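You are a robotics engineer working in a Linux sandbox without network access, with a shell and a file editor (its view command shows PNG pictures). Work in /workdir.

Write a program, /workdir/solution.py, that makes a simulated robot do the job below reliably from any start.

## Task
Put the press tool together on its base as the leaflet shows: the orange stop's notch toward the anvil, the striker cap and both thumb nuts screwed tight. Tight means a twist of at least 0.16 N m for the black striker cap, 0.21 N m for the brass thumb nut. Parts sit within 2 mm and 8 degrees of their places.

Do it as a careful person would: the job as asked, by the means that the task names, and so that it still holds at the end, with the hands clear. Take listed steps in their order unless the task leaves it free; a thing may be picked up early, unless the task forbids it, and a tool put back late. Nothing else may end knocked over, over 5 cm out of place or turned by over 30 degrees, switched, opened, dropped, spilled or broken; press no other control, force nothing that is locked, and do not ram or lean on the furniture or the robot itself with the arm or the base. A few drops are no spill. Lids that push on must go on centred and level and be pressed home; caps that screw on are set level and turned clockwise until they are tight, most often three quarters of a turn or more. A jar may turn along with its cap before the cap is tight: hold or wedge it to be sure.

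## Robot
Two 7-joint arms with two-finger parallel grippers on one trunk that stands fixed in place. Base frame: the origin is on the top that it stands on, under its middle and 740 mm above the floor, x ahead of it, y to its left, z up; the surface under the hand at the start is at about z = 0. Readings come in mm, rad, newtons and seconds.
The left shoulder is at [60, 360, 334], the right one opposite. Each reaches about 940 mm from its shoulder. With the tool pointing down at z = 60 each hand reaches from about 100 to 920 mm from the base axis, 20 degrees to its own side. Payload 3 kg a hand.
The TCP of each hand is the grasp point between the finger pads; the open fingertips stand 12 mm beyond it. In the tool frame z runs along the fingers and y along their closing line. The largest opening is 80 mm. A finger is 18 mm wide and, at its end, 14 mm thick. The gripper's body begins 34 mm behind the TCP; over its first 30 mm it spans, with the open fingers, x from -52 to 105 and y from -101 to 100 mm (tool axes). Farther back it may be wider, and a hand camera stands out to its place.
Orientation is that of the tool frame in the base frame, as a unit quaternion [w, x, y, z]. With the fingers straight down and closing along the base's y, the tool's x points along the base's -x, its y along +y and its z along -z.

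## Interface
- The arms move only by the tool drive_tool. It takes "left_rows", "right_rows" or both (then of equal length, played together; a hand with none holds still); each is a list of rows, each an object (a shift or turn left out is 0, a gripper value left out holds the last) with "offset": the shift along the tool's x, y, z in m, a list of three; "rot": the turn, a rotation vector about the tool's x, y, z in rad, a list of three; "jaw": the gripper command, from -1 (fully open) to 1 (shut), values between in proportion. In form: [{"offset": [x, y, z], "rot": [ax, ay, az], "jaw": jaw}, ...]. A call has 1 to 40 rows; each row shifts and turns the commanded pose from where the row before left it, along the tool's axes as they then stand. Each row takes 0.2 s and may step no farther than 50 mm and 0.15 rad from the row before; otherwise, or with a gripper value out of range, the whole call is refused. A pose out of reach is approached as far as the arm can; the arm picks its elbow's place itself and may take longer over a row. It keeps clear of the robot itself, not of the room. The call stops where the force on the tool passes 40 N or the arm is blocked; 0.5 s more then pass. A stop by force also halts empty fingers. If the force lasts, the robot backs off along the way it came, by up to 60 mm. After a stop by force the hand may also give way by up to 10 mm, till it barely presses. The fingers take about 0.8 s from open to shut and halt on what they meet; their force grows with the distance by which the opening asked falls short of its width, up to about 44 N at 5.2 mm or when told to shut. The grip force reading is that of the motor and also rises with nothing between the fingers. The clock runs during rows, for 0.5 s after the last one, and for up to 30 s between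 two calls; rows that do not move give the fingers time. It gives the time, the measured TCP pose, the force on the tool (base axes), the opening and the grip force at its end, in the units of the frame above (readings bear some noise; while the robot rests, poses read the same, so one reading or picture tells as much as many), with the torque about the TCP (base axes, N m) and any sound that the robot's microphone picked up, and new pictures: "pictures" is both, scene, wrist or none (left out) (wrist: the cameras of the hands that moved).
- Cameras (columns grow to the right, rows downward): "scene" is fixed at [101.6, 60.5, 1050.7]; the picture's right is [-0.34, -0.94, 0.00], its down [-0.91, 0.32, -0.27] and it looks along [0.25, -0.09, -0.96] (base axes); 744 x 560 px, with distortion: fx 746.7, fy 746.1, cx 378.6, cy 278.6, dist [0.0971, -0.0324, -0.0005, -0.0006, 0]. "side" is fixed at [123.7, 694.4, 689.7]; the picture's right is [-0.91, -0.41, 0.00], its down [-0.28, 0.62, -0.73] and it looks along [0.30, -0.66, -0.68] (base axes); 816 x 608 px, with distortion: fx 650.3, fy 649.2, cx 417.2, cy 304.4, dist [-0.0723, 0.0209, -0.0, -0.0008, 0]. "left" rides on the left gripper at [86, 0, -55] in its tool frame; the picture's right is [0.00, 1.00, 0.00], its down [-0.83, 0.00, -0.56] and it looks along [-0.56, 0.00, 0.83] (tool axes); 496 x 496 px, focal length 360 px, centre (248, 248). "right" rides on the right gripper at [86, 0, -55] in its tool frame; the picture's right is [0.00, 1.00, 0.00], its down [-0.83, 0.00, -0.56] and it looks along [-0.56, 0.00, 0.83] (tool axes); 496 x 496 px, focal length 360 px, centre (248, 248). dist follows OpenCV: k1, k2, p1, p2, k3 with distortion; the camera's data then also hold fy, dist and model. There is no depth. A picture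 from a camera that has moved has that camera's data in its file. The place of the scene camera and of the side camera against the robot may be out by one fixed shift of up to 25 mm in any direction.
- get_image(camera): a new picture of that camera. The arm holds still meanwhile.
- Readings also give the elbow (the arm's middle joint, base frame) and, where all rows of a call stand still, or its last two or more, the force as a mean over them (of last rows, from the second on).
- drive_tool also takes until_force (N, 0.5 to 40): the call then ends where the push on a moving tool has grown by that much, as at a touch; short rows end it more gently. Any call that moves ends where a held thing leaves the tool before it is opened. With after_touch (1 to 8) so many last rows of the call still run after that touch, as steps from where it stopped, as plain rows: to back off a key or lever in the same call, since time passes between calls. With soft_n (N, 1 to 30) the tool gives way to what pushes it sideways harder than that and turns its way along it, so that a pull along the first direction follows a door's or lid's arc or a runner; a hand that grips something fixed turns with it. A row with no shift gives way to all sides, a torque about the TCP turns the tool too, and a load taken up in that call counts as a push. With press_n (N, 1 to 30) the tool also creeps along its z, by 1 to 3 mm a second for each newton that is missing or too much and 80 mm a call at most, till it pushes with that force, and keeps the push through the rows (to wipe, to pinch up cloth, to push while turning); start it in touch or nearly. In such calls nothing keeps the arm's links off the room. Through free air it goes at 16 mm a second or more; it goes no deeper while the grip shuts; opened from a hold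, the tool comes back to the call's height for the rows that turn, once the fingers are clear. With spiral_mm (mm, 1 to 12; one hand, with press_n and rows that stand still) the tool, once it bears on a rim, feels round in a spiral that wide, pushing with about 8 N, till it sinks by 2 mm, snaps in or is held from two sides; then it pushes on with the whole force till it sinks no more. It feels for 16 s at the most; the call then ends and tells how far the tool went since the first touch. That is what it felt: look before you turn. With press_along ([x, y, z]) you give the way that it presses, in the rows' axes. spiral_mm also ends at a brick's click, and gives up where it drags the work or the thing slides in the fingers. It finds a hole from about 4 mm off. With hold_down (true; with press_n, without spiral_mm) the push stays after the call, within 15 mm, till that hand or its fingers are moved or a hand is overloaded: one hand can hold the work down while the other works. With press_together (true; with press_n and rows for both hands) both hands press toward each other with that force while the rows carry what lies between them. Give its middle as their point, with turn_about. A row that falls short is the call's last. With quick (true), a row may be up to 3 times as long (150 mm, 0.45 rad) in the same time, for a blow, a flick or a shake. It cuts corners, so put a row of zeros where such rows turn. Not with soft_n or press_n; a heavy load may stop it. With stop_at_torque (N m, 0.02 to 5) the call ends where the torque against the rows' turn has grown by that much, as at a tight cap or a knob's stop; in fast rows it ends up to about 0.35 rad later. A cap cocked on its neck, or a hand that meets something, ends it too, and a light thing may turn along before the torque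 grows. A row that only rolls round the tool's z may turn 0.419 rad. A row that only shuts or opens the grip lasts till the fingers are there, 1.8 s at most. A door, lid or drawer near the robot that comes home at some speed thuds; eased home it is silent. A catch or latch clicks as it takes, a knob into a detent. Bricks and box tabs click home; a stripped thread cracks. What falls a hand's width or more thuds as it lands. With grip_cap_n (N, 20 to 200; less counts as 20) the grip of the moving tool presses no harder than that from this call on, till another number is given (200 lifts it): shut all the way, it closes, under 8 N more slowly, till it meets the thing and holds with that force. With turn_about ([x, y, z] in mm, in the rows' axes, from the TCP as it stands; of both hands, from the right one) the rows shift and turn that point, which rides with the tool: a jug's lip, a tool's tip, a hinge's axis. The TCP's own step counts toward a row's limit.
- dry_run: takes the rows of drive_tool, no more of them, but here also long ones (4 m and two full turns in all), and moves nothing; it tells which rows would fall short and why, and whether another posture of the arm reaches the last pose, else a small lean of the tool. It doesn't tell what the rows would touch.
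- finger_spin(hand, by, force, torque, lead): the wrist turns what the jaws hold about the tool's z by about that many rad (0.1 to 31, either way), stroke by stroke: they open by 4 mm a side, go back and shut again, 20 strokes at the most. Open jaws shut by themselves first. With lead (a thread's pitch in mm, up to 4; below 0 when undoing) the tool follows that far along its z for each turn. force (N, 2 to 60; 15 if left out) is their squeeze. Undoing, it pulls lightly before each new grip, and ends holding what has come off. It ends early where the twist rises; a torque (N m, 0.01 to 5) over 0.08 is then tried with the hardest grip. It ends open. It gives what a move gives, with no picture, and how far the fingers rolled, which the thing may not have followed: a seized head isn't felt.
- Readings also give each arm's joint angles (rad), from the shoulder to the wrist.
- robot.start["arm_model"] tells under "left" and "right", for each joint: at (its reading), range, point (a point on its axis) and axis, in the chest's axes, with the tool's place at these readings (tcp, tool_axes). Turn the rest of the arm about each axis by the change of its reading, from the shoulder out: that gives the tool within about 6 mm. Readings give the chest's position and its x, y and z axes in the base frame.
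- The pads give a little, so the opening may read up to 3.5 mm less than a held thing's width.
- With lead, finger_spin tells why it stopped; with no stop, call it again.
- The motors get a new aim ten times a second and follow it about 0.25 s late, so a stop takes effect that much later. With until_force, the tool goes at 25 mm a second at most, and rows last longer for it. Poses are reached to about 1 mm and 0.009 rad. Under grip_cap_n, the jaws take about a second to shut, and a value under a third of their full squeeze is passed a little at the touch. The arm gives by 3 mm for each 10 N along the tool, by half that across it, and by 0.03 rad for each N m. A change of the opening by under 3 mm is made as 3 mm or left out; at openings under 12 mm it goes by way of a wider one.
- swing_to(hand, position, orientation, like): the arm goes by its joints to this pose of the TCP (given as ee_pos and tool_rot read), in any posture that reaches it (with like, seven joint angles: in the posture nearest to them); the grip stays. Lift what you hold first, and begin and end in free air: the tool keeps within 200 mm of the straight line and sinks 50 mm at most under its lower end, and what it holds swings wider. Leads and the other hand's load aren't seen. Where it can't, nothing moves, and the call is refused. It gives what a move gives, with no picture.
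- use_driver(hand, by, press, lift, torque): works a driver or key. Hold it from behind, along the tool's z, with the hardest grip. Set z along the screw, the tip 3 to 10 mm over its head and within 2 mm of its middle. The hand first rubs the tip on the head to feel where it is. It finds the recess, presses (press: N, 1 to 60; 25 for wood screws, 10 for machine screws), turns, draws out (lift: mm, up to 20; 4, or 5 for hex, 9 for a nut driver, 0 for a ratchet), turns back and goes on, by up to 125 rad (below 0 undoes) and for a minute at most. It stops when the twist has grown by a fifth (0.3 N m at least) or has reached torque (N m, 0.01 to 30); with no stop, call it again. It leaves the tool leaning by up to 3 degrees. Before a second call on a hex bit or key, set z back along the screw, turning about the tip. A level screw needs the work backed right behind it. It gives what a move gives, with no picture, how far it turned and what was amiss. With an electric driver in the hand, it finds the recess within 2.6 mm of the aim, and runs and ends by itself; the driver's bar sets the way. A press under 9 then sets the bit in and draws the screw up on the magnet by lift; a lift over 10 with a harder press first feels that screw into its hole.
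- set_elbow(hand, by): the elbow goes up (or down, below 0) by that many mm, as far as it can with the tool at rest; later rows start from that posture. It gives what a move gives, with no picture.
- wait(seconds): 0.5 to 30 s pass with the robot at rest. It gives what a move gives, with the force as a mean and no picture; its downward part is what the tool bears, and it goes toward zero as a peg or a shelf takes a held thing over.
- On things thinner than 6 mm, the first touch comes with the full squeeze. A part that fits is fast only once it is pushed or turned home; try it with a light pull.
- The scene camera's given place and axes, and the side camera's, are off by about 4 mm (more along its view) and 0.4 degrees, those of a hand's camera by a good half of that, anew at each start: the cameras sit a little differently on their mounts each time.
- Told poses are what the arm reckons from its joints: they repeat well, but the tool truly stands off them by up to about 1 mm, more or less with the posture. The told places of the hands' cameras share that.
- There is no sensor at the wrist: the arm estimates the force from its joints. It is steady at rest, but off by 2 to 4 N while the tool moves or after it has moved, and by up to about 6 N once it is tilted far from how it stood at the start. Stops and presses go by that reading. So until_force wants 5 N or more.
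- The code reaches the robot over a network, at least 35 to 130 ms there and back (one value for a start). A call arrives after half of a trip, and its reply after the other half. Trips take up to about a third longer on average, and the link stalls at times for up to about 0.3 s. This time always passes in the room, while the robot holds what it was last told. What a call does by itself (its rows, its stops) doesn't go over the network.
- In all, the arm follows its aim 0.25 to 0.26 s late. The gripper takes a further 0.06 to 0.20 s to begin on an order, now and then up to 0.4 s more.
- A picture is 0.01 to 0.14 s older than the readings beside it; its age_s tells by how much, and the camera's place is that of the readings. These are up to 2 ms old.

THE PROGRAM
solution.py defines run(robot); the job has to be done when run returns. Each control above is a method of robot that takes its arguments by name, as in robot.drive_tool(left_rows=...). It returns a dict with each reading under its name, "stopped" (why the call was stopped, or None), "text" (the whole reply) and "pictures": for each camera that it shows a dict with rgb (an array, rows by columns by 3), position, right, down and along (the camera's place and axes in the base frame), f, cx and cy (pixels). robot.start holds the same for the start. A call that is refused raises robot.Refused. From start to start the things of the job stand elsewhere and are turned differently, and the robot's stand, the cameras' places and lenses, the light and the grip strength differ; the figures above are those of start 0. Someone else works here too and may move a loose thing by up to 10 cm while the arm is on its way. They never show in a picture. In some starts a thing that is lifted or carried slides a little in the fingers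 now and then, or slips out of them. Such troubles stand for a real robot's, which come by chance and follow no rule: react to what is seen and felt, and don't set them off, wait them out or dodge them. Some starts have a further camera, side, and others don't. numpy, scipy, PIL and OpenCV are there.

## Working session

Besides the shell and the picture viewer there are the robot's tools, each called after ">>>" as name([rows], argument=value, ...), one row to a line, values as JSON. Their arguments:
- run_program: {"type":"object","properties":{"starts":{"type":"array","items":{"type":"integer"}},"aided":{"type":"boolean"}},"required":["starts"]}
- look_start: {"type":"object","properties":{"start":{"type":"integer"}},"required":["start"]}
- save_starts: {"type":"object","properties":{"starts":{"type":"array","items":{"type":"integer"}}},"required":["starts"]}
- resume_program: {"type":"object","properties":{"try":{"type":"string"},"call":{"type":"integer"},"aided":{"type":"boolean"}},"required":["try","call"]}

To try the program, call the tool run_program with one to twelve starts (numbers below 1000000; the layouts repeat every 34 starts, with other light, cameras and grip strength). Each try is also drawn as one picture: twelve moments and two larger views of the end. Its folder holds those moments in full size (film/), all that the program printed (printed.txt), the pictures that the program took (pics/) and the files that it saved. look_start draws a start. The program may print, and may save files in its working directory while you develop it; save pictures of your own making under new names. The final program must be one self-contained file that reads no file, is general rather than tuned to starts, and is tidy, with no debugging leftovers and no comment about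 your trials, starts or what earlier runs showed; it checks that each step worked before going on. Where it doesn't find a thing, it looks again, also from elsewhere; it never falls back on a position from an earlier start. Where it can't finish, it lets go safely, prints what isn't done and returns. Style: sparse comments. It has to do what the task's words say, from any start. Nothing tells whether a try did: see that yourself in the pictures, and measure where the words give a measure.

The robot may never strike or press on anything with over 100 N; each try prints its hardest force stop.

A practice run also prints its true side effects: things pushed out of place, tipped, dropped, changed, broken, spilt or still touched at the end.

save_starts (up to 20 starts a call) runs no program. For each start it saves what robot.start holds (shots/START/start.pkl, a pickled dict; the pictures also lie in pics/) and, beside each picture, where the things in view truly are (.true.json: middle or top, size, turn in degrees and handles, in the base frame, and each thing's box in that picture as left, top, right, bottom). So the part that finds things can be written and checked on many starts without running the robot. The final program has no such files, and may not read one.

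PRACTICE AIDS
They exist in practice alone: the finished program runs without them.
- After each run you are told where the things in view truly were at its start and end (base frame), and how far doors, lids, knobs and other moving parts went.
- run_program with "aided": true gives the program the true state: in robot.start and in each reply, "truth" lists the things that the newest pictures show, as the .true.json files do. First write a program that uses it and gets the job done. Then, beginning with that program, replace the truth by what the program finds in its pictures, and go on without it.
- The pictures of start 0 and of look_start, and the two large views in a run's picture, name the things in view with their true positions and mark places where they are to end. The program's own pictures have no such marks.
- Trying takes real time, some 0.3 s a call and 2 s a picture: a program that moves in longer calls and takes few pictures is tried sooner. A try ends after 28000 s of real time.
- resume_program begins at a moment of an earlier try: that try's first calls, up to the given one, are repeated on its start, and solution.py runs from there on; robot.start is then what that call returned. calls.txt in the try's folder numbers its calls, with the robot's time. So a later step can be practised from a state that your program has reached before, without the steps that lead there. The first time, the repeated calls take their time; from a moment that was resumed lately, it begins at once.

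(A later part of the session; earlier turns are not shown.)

>>> run_program(starts=[207,233], aided=true)

```text
start 207: the program ran to its end; ended at 376 s after 152 calls; force stops 0; side effects: none; picture: runs/032_start207/film.png
truly, at the start (base frame, mm): press tool base middle [306.0, 30.0, 61.0], turned -89.0 degrees; brass anvil middle [76.0, -118.0, 11.0], turned 47.0 degrees; steel dowel middle [466.0, -138.0, 23.0], turned -86.0 degrees; steel dowel middle [469.0, -178.0, 23.0], turned -86.0 degrees; orange back stop middle [108.0, 178.0, 6.0], turned -173.0 degrees; black stop collar middle [157.0, -261.0, 13.0], turned -48.0 degrees; blue die spring middle [343.0, 185.0, 16.0], turned 134.0 degrees; black stop collar middle [368.0, -115.0, 13.0], turned 102.0 degrees; blue die spring middle [150.0, -28.0, 16.0], turned 58.0 degrees; silver stripper plate middle [379.0, 365.0, 18.0], turned -97.0 degrees; red top plate middle [506.0, 415.0, 20.0], turned 96.0 degrees; steel punch middle [342.0, -223.0, 34.0], turned -20.0 degrees; black striker cap middle [217.0, -120.0, 16.0], turned -135.0 degrees; brass thumb nut middle [277.0, -203.0, 8.0], turned 173.0 degrees; brass thumb nut middle [404.0, 113.0, 8.0], turned 47.0 degrees; press tool leaflet middle [610.0, 58.0, 133.0], turned -90.0 degrees
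truly, at the end (base frame, mm): press tool base middle [306.0, 30.0, 61.0], turned -89.0 degrees; brass anvil middle [305.0, 30.0, 30.0], turned 139.0 degrees; steel dowel middle [466.0, -138.0, 23.0], turned -86.0 degrees; steel dowel middle [469.0, -178.0, 23.0], turned -86.0 degrees; orange back stop middle [108.0, 178.0, 6.0], turned -173.0 degrees; black stop collar middle [157.0, -261.0, 13.0], turned -48.0 degrees; blue die spring middle [343.0, 185.0, 16.0], turned 134.0 degrees; black stop collar middle [368.0, -115.0, 13.0], turned 102.0 degrees; blue die spring middle [150.0, -28.0, 16.0], turned 58.0 degrees; silver stripper plate middle [379.0, 365.0, 18.0], turned -97.0 degrees; red top plate middle [506.0, 415.0, 20.0], turned 96.0 degrees; steel punch middle [342.0, -223.0, 34.0], turned -20.0 degrees; black striker cap middle [217.0, -120.0, 16.0], turned -135.0 degrees; brass thumb nut middle [277.0, -203.0, 8.0], turned 173.0 degrees; brass thumb nut middle [404.0, 113.0, 8.0], turned 47.0 degrees
Giving up: the anvil was not found
Not done: anvil, dowel, dowel, stop, collar, collar, stripper, spring, spring, plate, punch, cap, nut, nut

start 233: the program ran to its end; ended at 1679 s after 846 calls; force stops 0; side effects: none; picture: runs/032_start233/film.png
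truly, at the start (base frame, mm): press tool base middle [341.0, -65.0, 61.0], turned -125.0 degrees; brass anvil middle [320.0, -199.0, 11.0], turned -178.0 degrees; steel dowel middle [352.0, -381.0, 23.0], turned -76.0 degrees; steel dowel middle [361.0, -420.0, 23.0], turned -76.0 degrees; orange back stop middle [201.0, -17.0, 6.0], turned 65.0 degrees; black stop collar middle [141.0, -253.0, 13.0], turned -87.0 degrees; blue die spring middle [124.0, -198.0, 16.0], turned 146.0 degrees; black stop collar middle [264.0, -343.0, 13.0], turned 119.0 degrees; blue die spring middle [502.0, -484.0, 16.0], turned -107.0 degrees; silver stripper plate middle [167.0, 165.0, 18.0], turned -104.0 degrees; red top plate middle [292.0, 213.0, 19.0], turned -125.0 degrees; steel punch middle [400.0, -571.0, 34.0], turned 180.0 degrees; black striker cap middle [416.0, -225.0, 16.0], turned 4.0 degrees; brass thumb nut middle [517.0, -428.0, 8.0], turned -103.0 degrees; brass thumb nut middle [200.0, -417.0, 8.0], turned 74.0 degrees; press tool leaflet middle [577.0, -84.0, 133.0], turned -91.0 degrees
truly, at the end (base frame, mm): press tool base middle [341.0, -65.0, 61.0], turned -125.0 degrees; brass anvil middle [342.0, -65.0, 25.0], turned -152.0 degrees; steel dowel middle [385.0, -66.0, 31.0], turned -91.0 degrees; steel dowel middle [357.0, -105.0, 31.0], turned 146.0 degrees; orange back stop middle [369.0, -84.0, 30.0], turned -124.0 degrees; black stop collar middle [376.0, -16.0, 37.0], turned -5.0 degrees; blue die spring middle [375.0, -15.0, 74.0], turned -117.0 degrees; black stop collar middle [307.0, -114.0, 37.0], turned 66.0 degrees; blue die spring middle [307.0, -114.0, 74.0], turned -50.0 degrees; silver stripper plate middle [341.0, -65.0, 54.0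], turned -125.0 degrees; red top plate middle [341.0, -65.0, 100.0], turned -125.0 degrees; steel punch middle [341.0, -65.0, 85.0], turned -148.0 degrees; black striker cap middle [341.0, -65.0, 120.0], turned 59.0 degrees; brass thumb nut middle [476.0, -31.0, 12.0], turned 91.0 degrees; brass thumb nut middle [375.0, -16.0, 112.0], turned 104.0 degrees
Giving up: the nut was not found
Not done: nut
```

```bash
cd /workdir; ls; ls runs | tail -8; tail -60 runs/032_start207/log.txt | cut -c1-220
```

```text
dev
pics
runs
shots
solution.py
src
start0
view
030_start236
030_start237
031_start205
031_start215
031_start239
031_start249
032_start207
032_start233
  #105 pic right
  #106 t239.4 swing r [ 328.5 -129.7  308.4] F [-1.2 -1.4 -0.5] Tz -0.01 gap 80.0 0.1   
  #107 pic right
  #108 t244.6 swing r [ 331.2 -129.6  308.5] F [-0.1  0.8 -0.2] Tz -0.02 gap 80.0 0.0   
  #109 pic right
  #110 t249.1 swing r [ 528.7 -360.5  625.1] F [ 0.6  0.3 -1.4] Tz -0.16 gap 80.0 0.2   
  #111 t253.1 swing l [331.7  89.9 309.3] F [-0.9 -0.6  0.8] Tz -0.02 gap 51.7 0.1   
  #112 pic left
  #113 t258.3 swing l [328.9  90.1 308.5] F [-0.7 -1.   0.6] Tz -0.09 gap 51.7 0.1   
  #114 pic left
  #115 t260.1 swing l [350.3 229.7 308.7] F [-0.1 -1.4  0.5] Tz 0.14 gap 51.7 0.0   
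  #116 pic left
  #117 t266.5 swing l [415. 310. 247.] F [ 0.2 -1.5  0.1] Tz -0.13 gap 51.7 0.0   
  #118 pic left
> search []
< inventory {'anvil': 1} missing {'anvil': 1} -540.0 745.0 0.7s
  #119 t281.7 swing l [528.7 359.6 625.8] F [ 0.1 -0.6  1. ] Tz 0.04 gap 51.7 0.2   
  #120 t286.6 swing r [ 382.4 -116.8  247. ] F [-0.1  0.   0.1] Tz -0.08 gap 80.0 0.0   
  #121 pic right
  #122 t290.2 swing r [ 409.1 -379.8  308.4] F [-0.8 -0.6 -1.9] Tz 0.05 gap 80.0 0.0   
  #123 pic right
  #124 t293.0 swing r [ 350.5 -100.2  308.7] F [ 1.3 -0.8 -2.3] Tz -0.06 gap 80.0 0.0   
  #125 pic right
  #126 t297.9 swing r [309.6  61.1 308.6] F [-0.5 -1.6 -1.2] Tz 0.09 gap 80.0 0.3   
  #127 pic right
  #128 t302.6 swing l [382.5 322.9 247.7] F [-0.3 -1.9 -0.2] Tz 0.01 gap 51.7 0.1   
  #129 pic left
  #130 t307.1 swing r [ 528.  -360.   625.7] F [ 0.8 -0.8 -1.7] Tz -0.02 gap 80.0 0.1   
  #131 t313.1 swing l [350.5 119.9 309.1] F [-1.3 -0.4  0. ] Tz -0.07 gap 51.7 0.0   
  #132 pic left
  #133 t314.8 swing l [409.8 280.5 308.7] F [-0.4 -0.8  0.6] Tz -0.12 gap 51.7 0.1   
  #134 pic left
  #135 t321.8 swing l [383.2 542.9 247.1] F [ 0.5 -1.2  0.6] Tz -0.14 gap 51.7 0.1   
  #136 pic left
> search []
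< inventory {'anvil': 1} missing {'anvil': 1} -540.0 745.0 0.7s
  #137 t334.1 swing l [528.  359.6 626. ] F [-0.4  0.1  0.4] Tz -0.13 gap 51.7 0.0   
  #138 t336.8 swing r [183.2  18.1 223.8] F [-0.5 -0.8  1.5] Tz -0.01 gap 80.0 0.0   
  #139 pic right
  #140 t341.2 swing r [298.6 -49.2 223.2] F [-1.5  0.1 -0.7] Tz -0.05 gap 80.0 0.1   
  #141 pic right
  #142 t344.8 swing r [298.8  85.4 223.3] F [ 1.  -1.4 -0.2] Tz -0.09 gap 80.0 0.1   
  #143 pic right
< inspect <anvil [260.4  17.7  38.7] tilt 90 s0.35 sh0.71 n28 t0.87 c0.40 err [-44.6 -12.3   8.7] true tilt 31> [] DROPPED 4.4s
< inventory {'anvil': 1} missing {'anvil': 1} -540.0 745.0 0.7s
  #144 t356.9 swing r [ 528.6 -359.6  625.6] F [ 1.2  0.2 -0.7] Tz -0.09 gap 80.0 0.1   
  #145 t361.0 swing l [319.1 669.4 251.5] F [-0.2 -0.3  1.2] Tz 0.02 gap 51.7 0.1   
  #146 t362.1 swing l [319.7 669.  199.6] F [0.6 0.7 0.1] Tz 0.1 gap 51.7 0.1   
  #147 pic left
  #148 t363.7 swing l [280.3 658.7 199.3] F [ 0.3 -0.2 -0.6] Tz -0.02 gap 51.7 0.1   
  #149 pic left
  #150 t369.9 swing l [385.9 553.4 199.9] F [-0.3 -1.7 -0.1] Tz -0.08 gap 51.7 0.1   
  #151 pic left
< inspect <anvil [319.4 592.2  14.7] tilt 90 s0.39 sh0.43 n96 t0.76 c0.43 err [ 14.4 562.2 -15.3] true tilt 31> [] DROPPED 0.8s
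< inventory {'anvil': 1} missing {'anvil': 1} -540.0 745.0 0.6s
!! Giving up: the anvil was not found
> finish
  #152 t376.1 swing l [528.8 360.  625.8] F [-0.8  1.6 -0.1] Tz 0.07 gap 51.7 0.0   
!! Not done: anvil, dowel, dowel, stop, collar, collar, stripper, spring, spring, plate, punch, cap, nut, nut
cpu 81.680468001
```

```bash
cd /workdir; wc -l src/* dev/*.py; cat src/70_job*
```

```text
   116 src/00_head.py
   204 src/10_shapes.py
   106 src/20_arm.py
   244 src/25_plan.py
   192 src/30_picture.py
   160 src/40_hand.py
   116 src/45_rig.py
   385 src/50_find.py
   218 src/60_carry.py
   551 src/70_job.py
    31 dev/base0.py
    33 dev/blind.py
     9 dev/build.py
    18 dev/crops.py
    19 dev/drop.py
    35 dev/drop2.py
    14 dev/drop3.py
    14 dev/dry.py
     9 dev/ed.py
     8 dev/ev.py
    12 dev/exp.py
   108 dev/exp1.py
    25 dev/exp2.py
    35 dev/exp3.py
     8 dev/exp4.py
    11 dev/exp5.py
   100 dev/fake.py
    26 dev/farm.py
    20 dev/feas.py
   118 dev/log.py
     9 dev/m.py
    20 dev/map.py
    15 dev/mont.py
    30 dev/oracle.py
    30 dev/rect.py
    16 dev/rep.py
    12 dev/sheet.py
  2292 dev/sol.py
    30 dev/swingtest.py
    22 dev/tfall.py
    17 dev/tleaf.py
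    24 dev/tload.py
    16 dev/top.py
    23 dev/tplan.py
    16 dev/tplate.py
    20 dev/truth.py
   103 dev/tw.py
  5640 total


# ---------------------------------------------------------------- the job

THREAD_LEAD = 1.5 / (2 * np.pi)
FAILURES = (Trouble, Hopeless, ValueError)


class Job:
    """Brings the parts to their seats one by one, looking before and after each move."""

    def __init__(self, rig):
        self.rig, self.room = rig, rig.room
        self.seats = leaflet_seats()
        self.setbacks = collections.Counter()
        self.lost_at, self.mistaken = {}, []

    # ---- knowing where things are

    @property
    def base(self):
        return self.room.of("base")[0]

    def seated(self):
        return [seat.part for seat in self.seats if seat.part]

    def loose(self, *kinds):
        return [t for t in self.room.things if t.kind in kinds and t not in self.seated()]

    def unaccounted(self):
        wanted = collections.Counter(kind for group in STOCK for kind in group)
        wanted.subtract(t.kind for t in self.room.things + [hand.load for hand in self.rig.hands] if t)
        return +wanted

    def missing(self):
        return set(self.unaccounted()) - {"rack"}

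    def view(self, picture, thing):
        """A picture in which all else near the thing only hides it."""
        near = [t for t in self.room.things if t is not thing and t.kind != "clutter" and t.distance(thing.middle) < 220]
        return picture.without(*near)

    def gone(self, pictures):
        """The loose things that the pictures fail to show where they were; dowels are too slim to tell."""
        things = self.loose("block", *GRIPS.keys() - {"dowel"})
        shares = [tint_shares(t.kind, t.pose, [self.view(p, t) for p in pictures if p.overlooks(t.middle)]) for t in things]
        return [t for t, (tinted, _, views) in zip(things, shares) if views > 0.6 and tinted < 0.2]

    def forget(self, *things):
        self.room.things = [t for t in self.room.things if t not in things]

    def lose(self, *things):
        """Forgets things that have to be found anew; the block and the dowels in it go together."""
        for block in self.loose("block"):
            group = [block] + [t for t in self.loose("dowel") if block.distance(t.pose.pos) < -block.doubt - 2]
            if set(group) & set(things):
                self.forget(*group)
        self.forget(*things)
        self.lost_at.update({t.kind: t.middle for t in things if t.kind in FALLS and not t.lie})

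    def take_stock(self):
        pictures = survey(self.rig)
        for leaflet in leaflets(self.room, pictures):
            self.room.things += [Thing("leaflet", leaflet.pose, 12.0), leaflet_stand(leaflet)]
        inventory(self.room, pictures, self.unaccounted())
        self.room.things += clutter(self.room, pictures)
        for plate in self.loose(*PLATES):
            self.inspect(plate)
        for shift in (0, 110, -110):
            if self.missing():
                self.search(sweep(self.rig, shift) if shift else pictures)
        if not self.room.of("base"):
            raise Trouble("the base was not found")
        self.base.doubt = 1.0

    def inspect(self, part):
        """Looks at a part from several sides, as one view hardly tells how it lies; forgets it if it isn't there."""
        turns = (0, 2.1, -2.1) if part.kind in FALLS else (1.57, -1.57)
        pictures = [p for turn in turns for p in self.rig.look_at(part.middle, 290, part.pose.yaw + turn)]
        views = [self.view(p, part) for p in pictures]
        if not views and not part.lie:
            return
        if part.kind in FALLS:
            others, middle = [t for t in self.room.things if t is not part], part.middle[:2]
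            tries = [t for p in pictures[:2] for t in fallen_sightings(part.kind, p, middle - 45, middle + 45, self.room, others)[:6]]
            seen = max((Sighting(part.kind, t.pose, views, 3.0) for t in [part] + tries if views), key=lambda t: t.merit, default=None)
        else:
            seen = plate_sighting(part.kind, part.pose, views, 8.0)
        if seen and seen.score > 0.3 and (part.kind not in PINS or seen.fit.share > 0.43):
            part.pose, part.doubt = seen.pose, 2.0
        elif part.kind in FALLS or seen.score < 0.2:
            self.forget(part)
            self.mistaken.append(part)

    def search(self, pictures):
        """Looks for what is missing, also where only clutter was made out, and checks each find from close by."""
        for _ in range(4):
            boxes, mistakes = self.room.of("clutter"), len(self.mistaken)
            self.lose(*boxes, *self.gone(pictures))
            known, views = list(self.room.things), [p.without(*self.mistaken) for p in pictures]
            inventory(self.room, views, self.unaccounted())
            self.room.things += [box for box in boxes if all(box.distance(t.middle) > 0 for t in self.loose(*GRIPS))]
            known += self.room.of("dowel")
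            for kind in sorted(self.missing() & set(FALLS) & set(self.lost_at)):
                self.room.things += self.fallen(kind, views)[:1]
            for part in self.loose(*GRIPS):
                if part not in known:
                    self.inspect(part)
            if len(self.mistaken) == mistakes:
                break

    def fallen(self, kind, pictures):
        """Sightings of a dropped part, the likeliest first; it can lie on another thing only where it fell."""
        spot = self.lost_at[kind] * (1, 1, 0)
        areas = [(p, *shown_area(self.room, [p])) for p in pictures]
        areas += [(p, spot[:2] - 45, spot[:2] + 45) for p in pictures if p.overlooks(spot)]
        tries = [t for area in areas for t in fallen_sightings(kind, *area, self.room, self.room.things) if t.score > 0.25]
        away = {t: np.linalg.norm(t.foot - spot) / 140 for t in tries}
        return sorted((t for t in tries if t.foot[2] < 1 or away[t] < 1), key=lambda t: -t.merit / np.hypot(1, away[t]))

    def find_near(self, spot):
        """Looks for what is missing round the spot where it was last."""
        for distance, bearing in ((330, None), (400, 2.1), (400, -2.1)):
            self.search(self.rig.look_at(spot * (1, 1, 0), distance, bearing))
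            if not self.missing():
                break

    def find_base(self, picture):
        """Refits the base, and with it all that is seated; False if it isn't where it was."""
        seen = Sighting("base", self.base.pose, [self.view(picture, self.base)], 5.0, on_table(self.base.shape, self.base.pose, 3.0))
        if seen.fit.share > 0.45:
            self.move_base(seen.pose)
        return seen.fit.share > 0.45

    def move_base(self, pose):
        for part in self.seated():
            part.pose = pose @ self.base.pose.inverse() @ part.pose
        self.base.pose, self.base.doubt = pose, 1.0

    def relocate_base(self):
        mine = [self.base] + self.seated()
        for bearing in (None, 2.1, -2.1):
            pictures = [p.without(*(t for t in self.room.things if t not in mine))
                        for p in self.rig.look_at(self.base.pose.pos, 420, bearing)]
            tries = []
            for guess in candidates("base", pictures, self.base.pose.pos[:2] - 130, self.base.pose.pos[:2] + 130, 3):
                for pose in (guess, guess @ flat_pose(0, 0, 0, np.pi)):
                    stack = [Thing(seat.kind, pose @ seat.pose) for seat in self.seats if seat.part]
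                    tries += [Sighting("base", pose, [p.without(*stack)], 12.0) for p in pictures]
            best = max(tries, key=lambda t: t.score, default=None)
            if best and best.score > 0.4:
                return self.move_base(best.pose)
        raise Trouble("the base was not found again")

    def find_part(self, picture, part, closely=False):
        """Refits a loose part; False if it isn't there."""
        pictures = [self.view(picture, part)]
        if closely:
            free = freedoms(2 * np.eye(3), 0.03 * np.eye(3)) if part.slant > 0.02 else None
            seen = Sighting(part.kind, part.pose, pictures, 2.5, free)
        elif part.kind in PLATES:
            seen = plate_sighting(part.kind, part.pose, pictures, 8.0)
        else:
            seen = Sighting(part.kind, part.pose, pictures, 4.0 if part.kind == "dowel" else 7.0)
        outlined = seen.fit.share > 0.55 and seen.cover > 0.5
        there = outlined or seen.score > (0.15 if part.lie else 0.25)
        if there:
            part.pose, part.doubt = seen.pose, 1.0
        return there

    def find_load(self, hand, picture):
        """Refits the held part. A plate that has tipped, or isn't made out, is to be put down and gripped anew."""
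        self.check_hold(hand)
        load, seen = hand.load, held_sighting(hand.load, picture)
        if seen.fit.share > 0.45:
            load.pose = picture.tool.inverse() @ seen.pose
        unsure = seen.fit.share <= 0.45 and self.setbacks[load.kind, "regripped"] < 2
        if load.kind in PLATES and (unsure or load.ideal.pose.apart(load.pose)[1] > 0.12):
            self.setbacks.update([(load.kind, "regripped"), (hand, load.grip)])
            self.setbacks[load] = 2
            raise Trouble(f"the {load.kind} has tipped in the fingers")

    def height_over_seat(self, pictures, seat, expected):
        """How far over its seat the part is seen, trying the expected height first; None if it isn't seen."""
        pictures = [self.view(p, seat.part) for p in pictures]
        home = self.base.pose @ seat.pose
        free = freedoms(np.diag([0.7, 0.7, 2.0]), [] if seat.part.shape.round else 0.02 * np.eye(3))
        tries = [Sighting(seat.kind, home.moved(middle * UP), pictures, spread, free, [UP])
                 for middle, spread in ((expected, 2.0), (seat.depth / 2, seat.depth / 2 + 3))]
        best = tries[1] if tries[1].fit.share > tries[0].fit.share + 0.1 else tries[0]
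        return (best.pose.pos - home.pos)[2] if best.fit.share > 0.35 and best.tinted > 0.3 else None

    # ---- picking and setting down

    def holder(self):
        return next((hand for hand in self.rig.hands if hand.load), None)

    def check_hold(self, hand):
        if not hand.holds(hand.load.width):
            raise Trouble(f"the {hand.load.kind} is not in the fingers")

    def best_pick(self, part, grips, onward, first=False):
        """The cheapest leg and grip for a part after which `onward(hand, load)` finds a leg too."""
        best, limit = None, np.inf
        options = [(grip.cost + 2.5 * self.setbacks[hand, grip], hand, grip) for grip in grips for hand in self.rig.hands]
        for cost, hand, grip in sorted(options, key=lambda o: o[0] + np.linalg.norm(o[1].arm.shoulder - part.pose.pos) / 1e4):
            pick = cost + 2.5 < limit and plan_pick(self.rig, hand, part, grip, limit - cost - 1)
            later = pick and onward(hand, Load(part.kind, grip.tool.inverse(), grip))
            if later and cost + pick.cost + later.cost < limit:
                best, limit = (pick, grip, later), 0 if first else cost + pick.cost + later.cost
        return best

    def direct_pick(self, part, seat):
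        return self.best_pick(part, grips_for(part), lambda hand, load: plan_place(self.rig, hand, load, self.base, seat, [part]))

    def rest_leg(self, hand, load, skip=()):
        """A leg to a free spot from which the part can go on to its seat."""
        seat = next(seat for seat in self.seats if seat.kind == load.kind and not seat.part)
        spare = None
        for spot in itertools.islice(free_spots(self.room, load.shape.radius, self.base.pose.pos, skip), 8):
            leg = plan_rest(self.rig, hand, load, spot, skip)
            if leg:
                spare, things = spare or leg, self.room.things
                self.forget(*skip)
                onward = self.direct_pick(Thing(load.kind, leg.part), seat)
                self.room.things = things
                if onward:
                    return leg
        return spare

    def pick(self, part, leg, grip, later):
        """Takes a part up, unless a look shows that the plan no longer fits."""
        hand, planned = leg.hand, part.pose
        self.setbacks[hand, grip] += 1
        hand.set_jaws(leg.gap)
        self.rig.go(hand, leg.q, [later.q])
        picture = hand.picture()
        there = self.find_part(picture, part)
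        shifted = [] if self.setbacks[part.kind, "shifted"] > 1 else self.gone([picture])
        if there and not shifted and np.all(np.less(planned.apart(part.pose), (7, 0.1))):
            poses = [part.pose @ planned.inverse() @ pose for pose in leg.poses]
            hand.must_move(*poses[:-1])
            stopped = hand.move(poses[-1], until_force=12)
            there = self.find_part(hand.picture(), part, closely=True)
            if there and not stopped:
                self.grasp(hand, part, grip, part.pose @ planned.inverse() @ leg.part)
            if hand.move(*poses[-2::-1]) and hand.load and hand.pose.pos[2] < poses[-1].pos[2] + 3:
                self.write_off(self.release(hand, leg.gap))
                raise Trouble(f"the {part.kind} did not come up")
            if stopped:
                raise Trouble(f"the fingers did not get round the {part.kind}: {stopped}")
        self.setbacks[hand, grip] -= 1
        if hand.load:
            self.check_hold(hand)
        elif shifted or not there:
            self.setbacks[part.kind, "shifted"] += 1
            self.setbacks[hand, grip] += 0.3
            self.lose(part, *shifted)
            self.find_near(part.pose.pos)

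    def grasp(self, hand, part, grip, pose):
        hand.settle(pose @ grip.tool)
        held = grip.tool.inverse()
        off = hand.pose.inverse()(pose.pos) - held.pos
        hand.set_jaws(0)
        hand.load = Load(part.kind, held.moved(off * (1, 0, 1)), grip)
        self.forget(part)

    def write_off(self, part):
        """Notes that a find can't be taken up; from the second time on it counts as a fixture."""
        self.setbacks[part.kind, "stuck"] += 1
        if self.setbacks[part.kind, "stuck"] > 1:
            part.kind = "fixture"

    def release(self, hand, gap):
        part = Thing(hand.load.kind, hand.pose @ hand.load.pose, 1.0)
        hand.set_jaws(gap)
        hand.load = None
        self.room.things.append(part)
        return part

    def put_down(self, hand):
        load = hand.load
        leg = self.rest_leg(hand, load) or self.rest_leg(hand, load.ideal)
        if not leg:
            raise Trouble(f"there is no place to put the {load.kind} down")
        self.rig.go(hand, leg.q)
        self.lost_at[load.kind] = leg.part.pos
        hand.must_move(*leg.poses[:-1])
        self.check_hold(hand)
        hand.move(leg.poses[-1], leg.poses[-1].moved(-(2 + load.grip.lift) * UP), until_force=7)
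        part = self.release(hand, leg.gap)
        part.pose = leg.part
        hand.move(*leg.poses[-2::-1])
        self.inspect(part)

    def set_aside(self, part):
        """Moves a part to a free spot; False if no hand can take it."""
        grips = grips_for(part) + (ASKEW_GRIPS if part.kind == "plate" and part.slant > 0.1 else [])
        plan = self.best_pick(part, grips, lambda hand, load: self.rest_leg(hand, load, [part]), first=True)
        if plan:
            self.pick(part, *plan)
            if self.holder():
                self.put_down(self.holder())
        return bool(plan)

    def fetch(self, seat):
        """Takes up a part for the seat, or does what brings that nearer."""
        parts = sorted(self.loose(seat.kind), key=lambda t: np.linalg.norm(t.pose.pos - self.base.pose(seat.pose.pos)))
        if not parts:
            self.find_lost(seat.kind, self.lost_at.get(seat.kind, self.base.middle))
            if not self.loose(seat.kind):
                raise Hopeless(f"the {seat.kind} was not found")
            return
        for part in parts:
            ring = part.pose(part.shape.corners * (0.7, 0.7, 1))
            above = np.concatenate([ring + height * UP for height in (4, 12, 20)])
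            cover = [t for t in self.loose(*PLATES) if t is not part and t.distance(above).min() < -t.doubt]
            if cover and self.set_aside(cover[0]):
                return
            plan = self.direct_pick(part, seat)
            if plan:
                return self.pick(part, *plan)
        neighbours = [t for t in self.loose(*GRIPS) if t not in parts and t.distance(parts[0].middle) < 110]
        if not any(map(self.set_aside, parts + sorted(neighbours, key=lambda t: t.distance(parts[0].middle)))):
            if parts[0].lie:
                self.write_off(parts[0])
            self.forget(*self.loose(seat.kind))
            self.find_near(parts[0].pose.pos)
            raise Trouble(f"no hand can take the {seat.kind}")

    def find_lost(self, kind, spot):
        """Looks for a part round the spot where it was lost, then all over the table."""
        self.lost_at[kind], self.mistaken = spot, []
        for distance, bearing in ((400, None), (400, 2.1), (400, -2.1), (300, 0.0)):
            if kind in self.missing():
                self.search(self.rig.look_at(spot * (1, 1, 0), distance, bearing))
        for shift in (0, 110):
            if kind in self.missing():
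                self.search(sweep(self.rig, shift))

    # ---- assembling

    def deliver(self, hand, seat):
        """Brings the held part over its seat and lets it in."""
        load, planned = hand.load, self.base.pose
        leg = self.setbacks[load] < 2 and load.kind == seat.kind and not load.grip.askew and plan_place(self.rig, hand, load.as_planned(), self.base, seat)
        if not leg:
            return self.put_down(hand)
        self.setbacks[load] += 1
        drop = (leg.poses[-1] @ load.as_planned().pose).pos[2] - leg.part.pos[2]
        self.setbacks[hand, load.grip] += 1
        self.rig.go(hand, leg.q)
        self.setbacks[hand, load.grip] -= 1
        picture = hand.picture()
        self.find_load(hand, picture)
        if not self.find_base(picture.without(Thing(load.kind, picture.tool @ load.pose))):
            return self.relocate_base()
        tool = self.base.pose @ planned.inverse() @ leg.part @ load.pose.inverse()
        hover, mouth = (tool.moved((seat.depth + height) * UP) for height in (HOVER, 4))
        hand.must_move(hover, mouth)
        aimed = load.pose
        self.find_load(hand, hand.picture())
        if np.any(np.greater(aimed.apart(load.pose), (2.5, 0.06))):
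            hand.must_move(hover)
            raise Trouble(f"the {load.kind} slid in the fingers")
        hand.settle(mouth, aimed.pos)
        self.check_hold(hand)
        if not self.insert(hand, tool.moved(drop * UP), to_touch=seat.torque or drop < 0.5):
            hand.move(Pose(hand.aim.pos * (1, 1, 0) + hover.pos[2] * UP, hand.aim.rot))
            raise Trouble(f"the {seat.kind} did not go in")
        self.check_hold(hand)
        seat.part = self.release(hand, leg.gap)
        seat.part.pose = (self.base.pose @ seat.pose).moved(seat.rest * UP)
        hand.move(hand.aim.moved(8 * UP), hover)
        self.confirm(seat, [hand.picture()])

    def insert(self, hand, goal, to_touch):
        """Lowers the load to a tool pose, feeling round for the hole if it catches on the way."""
        for attempt in range(4):
            left = hand.pose.pos[2] - goal.pos[2]
            hand.shift(-(left + 2.0 * to_touch) * UP, until_force=10)
            self.check_hold(hand)
            if hand.pose.pos[2] - goal.pos[2] < 2.5:
                return True
            before = hand.pose.pos[2]
            hand.drive([{}] * 3, press_n=12, spiral_mm=3, press_along=(-hand.pose.rot[2]).tolist())
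            if hand.pose.pos[2] - goal.pos[2] < 2.5:
                return True
            if before - hand.pose.pos[2] < 1.5:
                break
        return False

    def measure(self, seat, pictures, expected, tolerance):
        """How far a part is over its expected height, looking again from elsewhere if it seems off or isn't seen."""
        misses = []
        for turn in (0, -1.2, 1.9):
            if turn or not pictures:
                pictures = self.rig.look_at(seat.part.middle, 250, self.base.pose.yaw + (turn or -1.9))
            if pictures:
                self.find_base(pictures[0])
                height = self.height_over_seat(pictures, seat, expected)
                misses += [] if height is None else [height - expected]
            if misses and abs(misses[-1]) < tolerance:
                break
        return min(misses, key=abs, default=None)

    def confirm(self, seat, pictures):
        """Checks that a part is on its seat; if not, it counts as loose or as lost."""
        miss = self.measure(seat, pictures, seat.rest, 4.0)
        if miss is None or abs(miss) > 4.0:
            part, seat.part = seat.part, None
            print(f"the {seat.kind} is not on its seat; trying again")
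            if miss is None:
                self.forget(part)
                self.find_lost(seat.kind, part.middle)
            else:
                part.pose = part.pose.moved(miss * UP)

    def tighten(self, seat):
        """Turns a cap or nut clockwise, stroke by stroke, until it bears more than the twist asked for."""
        leg, stroke_angle = plan_turn(self.rig, seat.part)
        hand, planned, width = leg.hand, self.base.pose, GRIPS[seat.kind][0].width
        hand.set_jaws(leg.gap)
        self.rig.go(hand, leg.q)
        if not self.find_base(hand.picture()):
            return self.relocate_base()
        hover, tool, _ = (self.base.pose @ planned.inverse() @ pose for pose in leg.poses)
        hand.must_move(hover, tool.moved(18 * UP))
        hand.must_move(tool, until_force=12)
        hand.settle(tool)
        rise, tight = (seat.part.pose.pos - self.base.pose(seat.pose.pos))[2], False
        for _ in range(int(60 / stroke_angle)):
            hand.set_jaws(0)
            if not hand.holds(width):
                break
            start = hand.aim
            met = hand.turn(stroke_angle, min(rise, THREAD_LEAD * stroke_angle), stop_at_torque=0.3)
            feed = min(rise, THREAD_LEAD * hand.aim.apart(start)[1])
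            rise -= feed
            hand.set_jaws(leg.gap)
            hand.turn_back(start.moved(-feed * UP))
            if met or not feed:
                tight = self.twist_borne(hand, seat.torque + 0.25, min(stroke_angle, 0.85), leg.gap) > seat.torque + 0.08
                if tight:
                    break
                hand.turn_back(start.moved(-feed * UP))
        hand.set_jaws(leg.gap)
        hand.shift((hover.pos - tool.pos)[2] * UP)
        miss = self.measure(seat, [hand.picture()], 0.0, 2.0)
        seat.part.pose = (self.base.pose @ seat.pose).moved(max(miss or 0, 0) * UP)
        seat.tight = tight and (miss or 0) < 2.0
        if not seat.tight:
            if miss is None:
                self.confirm(seat, [])
            raise Trouble(f"the {seat.kind} did not come tight")

    def twist_borne(self, hand, torque, angle, gap):
        """Grips a screwed part, turns it on by small steps up to a torque, and tells what it bore.

        The torque reading wanders with the wrist's angle, so the measure is its drop as the fingers open.
        """
        hand.turn(0.05, 0)
        idle = hand.read("torque")[2]
        hand.set_jaws(0)
        for _ in range(int(angle / 0.05) - 1):
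            hand.turn(0.05, 0)
            if hand.read("torque")[2] - idle > torque:
                loaded = hand.read("torque")[2]
                hand.set_jaws(gap)
                return loaded - hand.read("torque")[2]
        hand.set_jaws(gap)
        return 0.0

    def recover(self, seat):
        """Gets the hands out of a step that went wrong, and looks for what slipped from them."""
        self.rig.call("wait", seconds=1.0)
        for hand in self.rig.hands:
            load, spot = hand.load, hand.pose.pos
            if load and not hand.holds(load.width):
                hand.set_jaws(0)
            for _ in range(2):
                if spot[2] > 150 or not hand.move(Pose(spot + 45 * UP, hand.aim.rot), until_force=20):
                    break
            if load and not hand.holds(load.width) and hand.gap > 5:
                load.width = hand.gap + 1.5
                self.setbacks[load] = 2
            elif load and not hand.holds(load.width):
                hand.load = None
                hand.set_jaws(OPEN)
                self.follow_slip(load.kind, Pose(spot, hand.pose.rot)(load.middle), seat)

    def follow_slip(self, kind, spot, seat):
        """Looks for a part that slipped at a spot. Over its seat it may have gone in, but the anvil can jam aslant."""
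        home = (self.base.pose @ seat.pose).moved(seat.rest * UP)
        if kind != seat.kind or np.linalg.norm((spot - home.pos)[:2]) > 15:
            return self.find_lost(kind, spot)
        seat.part = Thing(kind, home)
        self.room.things.append(seat.part)
        self.confirm(seat, [])
        if kind == "anvil":
            seat.part = None

    def fill(self, seat):
        """Works at a seat until its part is in place."""
        troubled = False
        for _ in range(24):
            try:
                if troubled:
                    troubled = False
                    self.recover(seat)
                if seat.done:
                    return
                if seat.part:
                    self.tighten(seat)
                elif self.holder():
                    self.deliver(self.holder(), seat)
                else:
                    self.fetch(seat)
            except (Trouble, ValueError) as trouble:
                print(f"{trouble}; trying again")
                troubled = True
        if not seat.done:
            raise Hopeless(f"the {seat.kind} could not be put in its place")

    def finish(self):
        """Leaves both hands empty and clear of the work."""
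        for hand in self.rig.hands:
            with contextlib.suppress(*FAILURES):
                if hand.load:
                    self.put_down(hand)
            if hand.load:
                hand.shift(-hand.pose.pos[2] * UP, until_force=7)
                self.release(hand, OPEN)
                hand.shift(60 * UP)
            with contextlib.suppress(*FAILURES):
                if hand.pose.pos[2] < 400:
                    any(self.rig.swing(hand, q) for q in PARKED)


def run(robot):
    job = Job(Rig(robot))
    try:
        job.take_stock()
        for seat in job.seats:
            job.fill(seat)
    except FAILURES as reason:
        print(f"Giving up: {reason}")
    job.finish()
    undone = [seat.kind for seat in job.seats if not seat.done]
    print("Not done: " + ", ".join(undone) if undone else "The press tool is together.")
```

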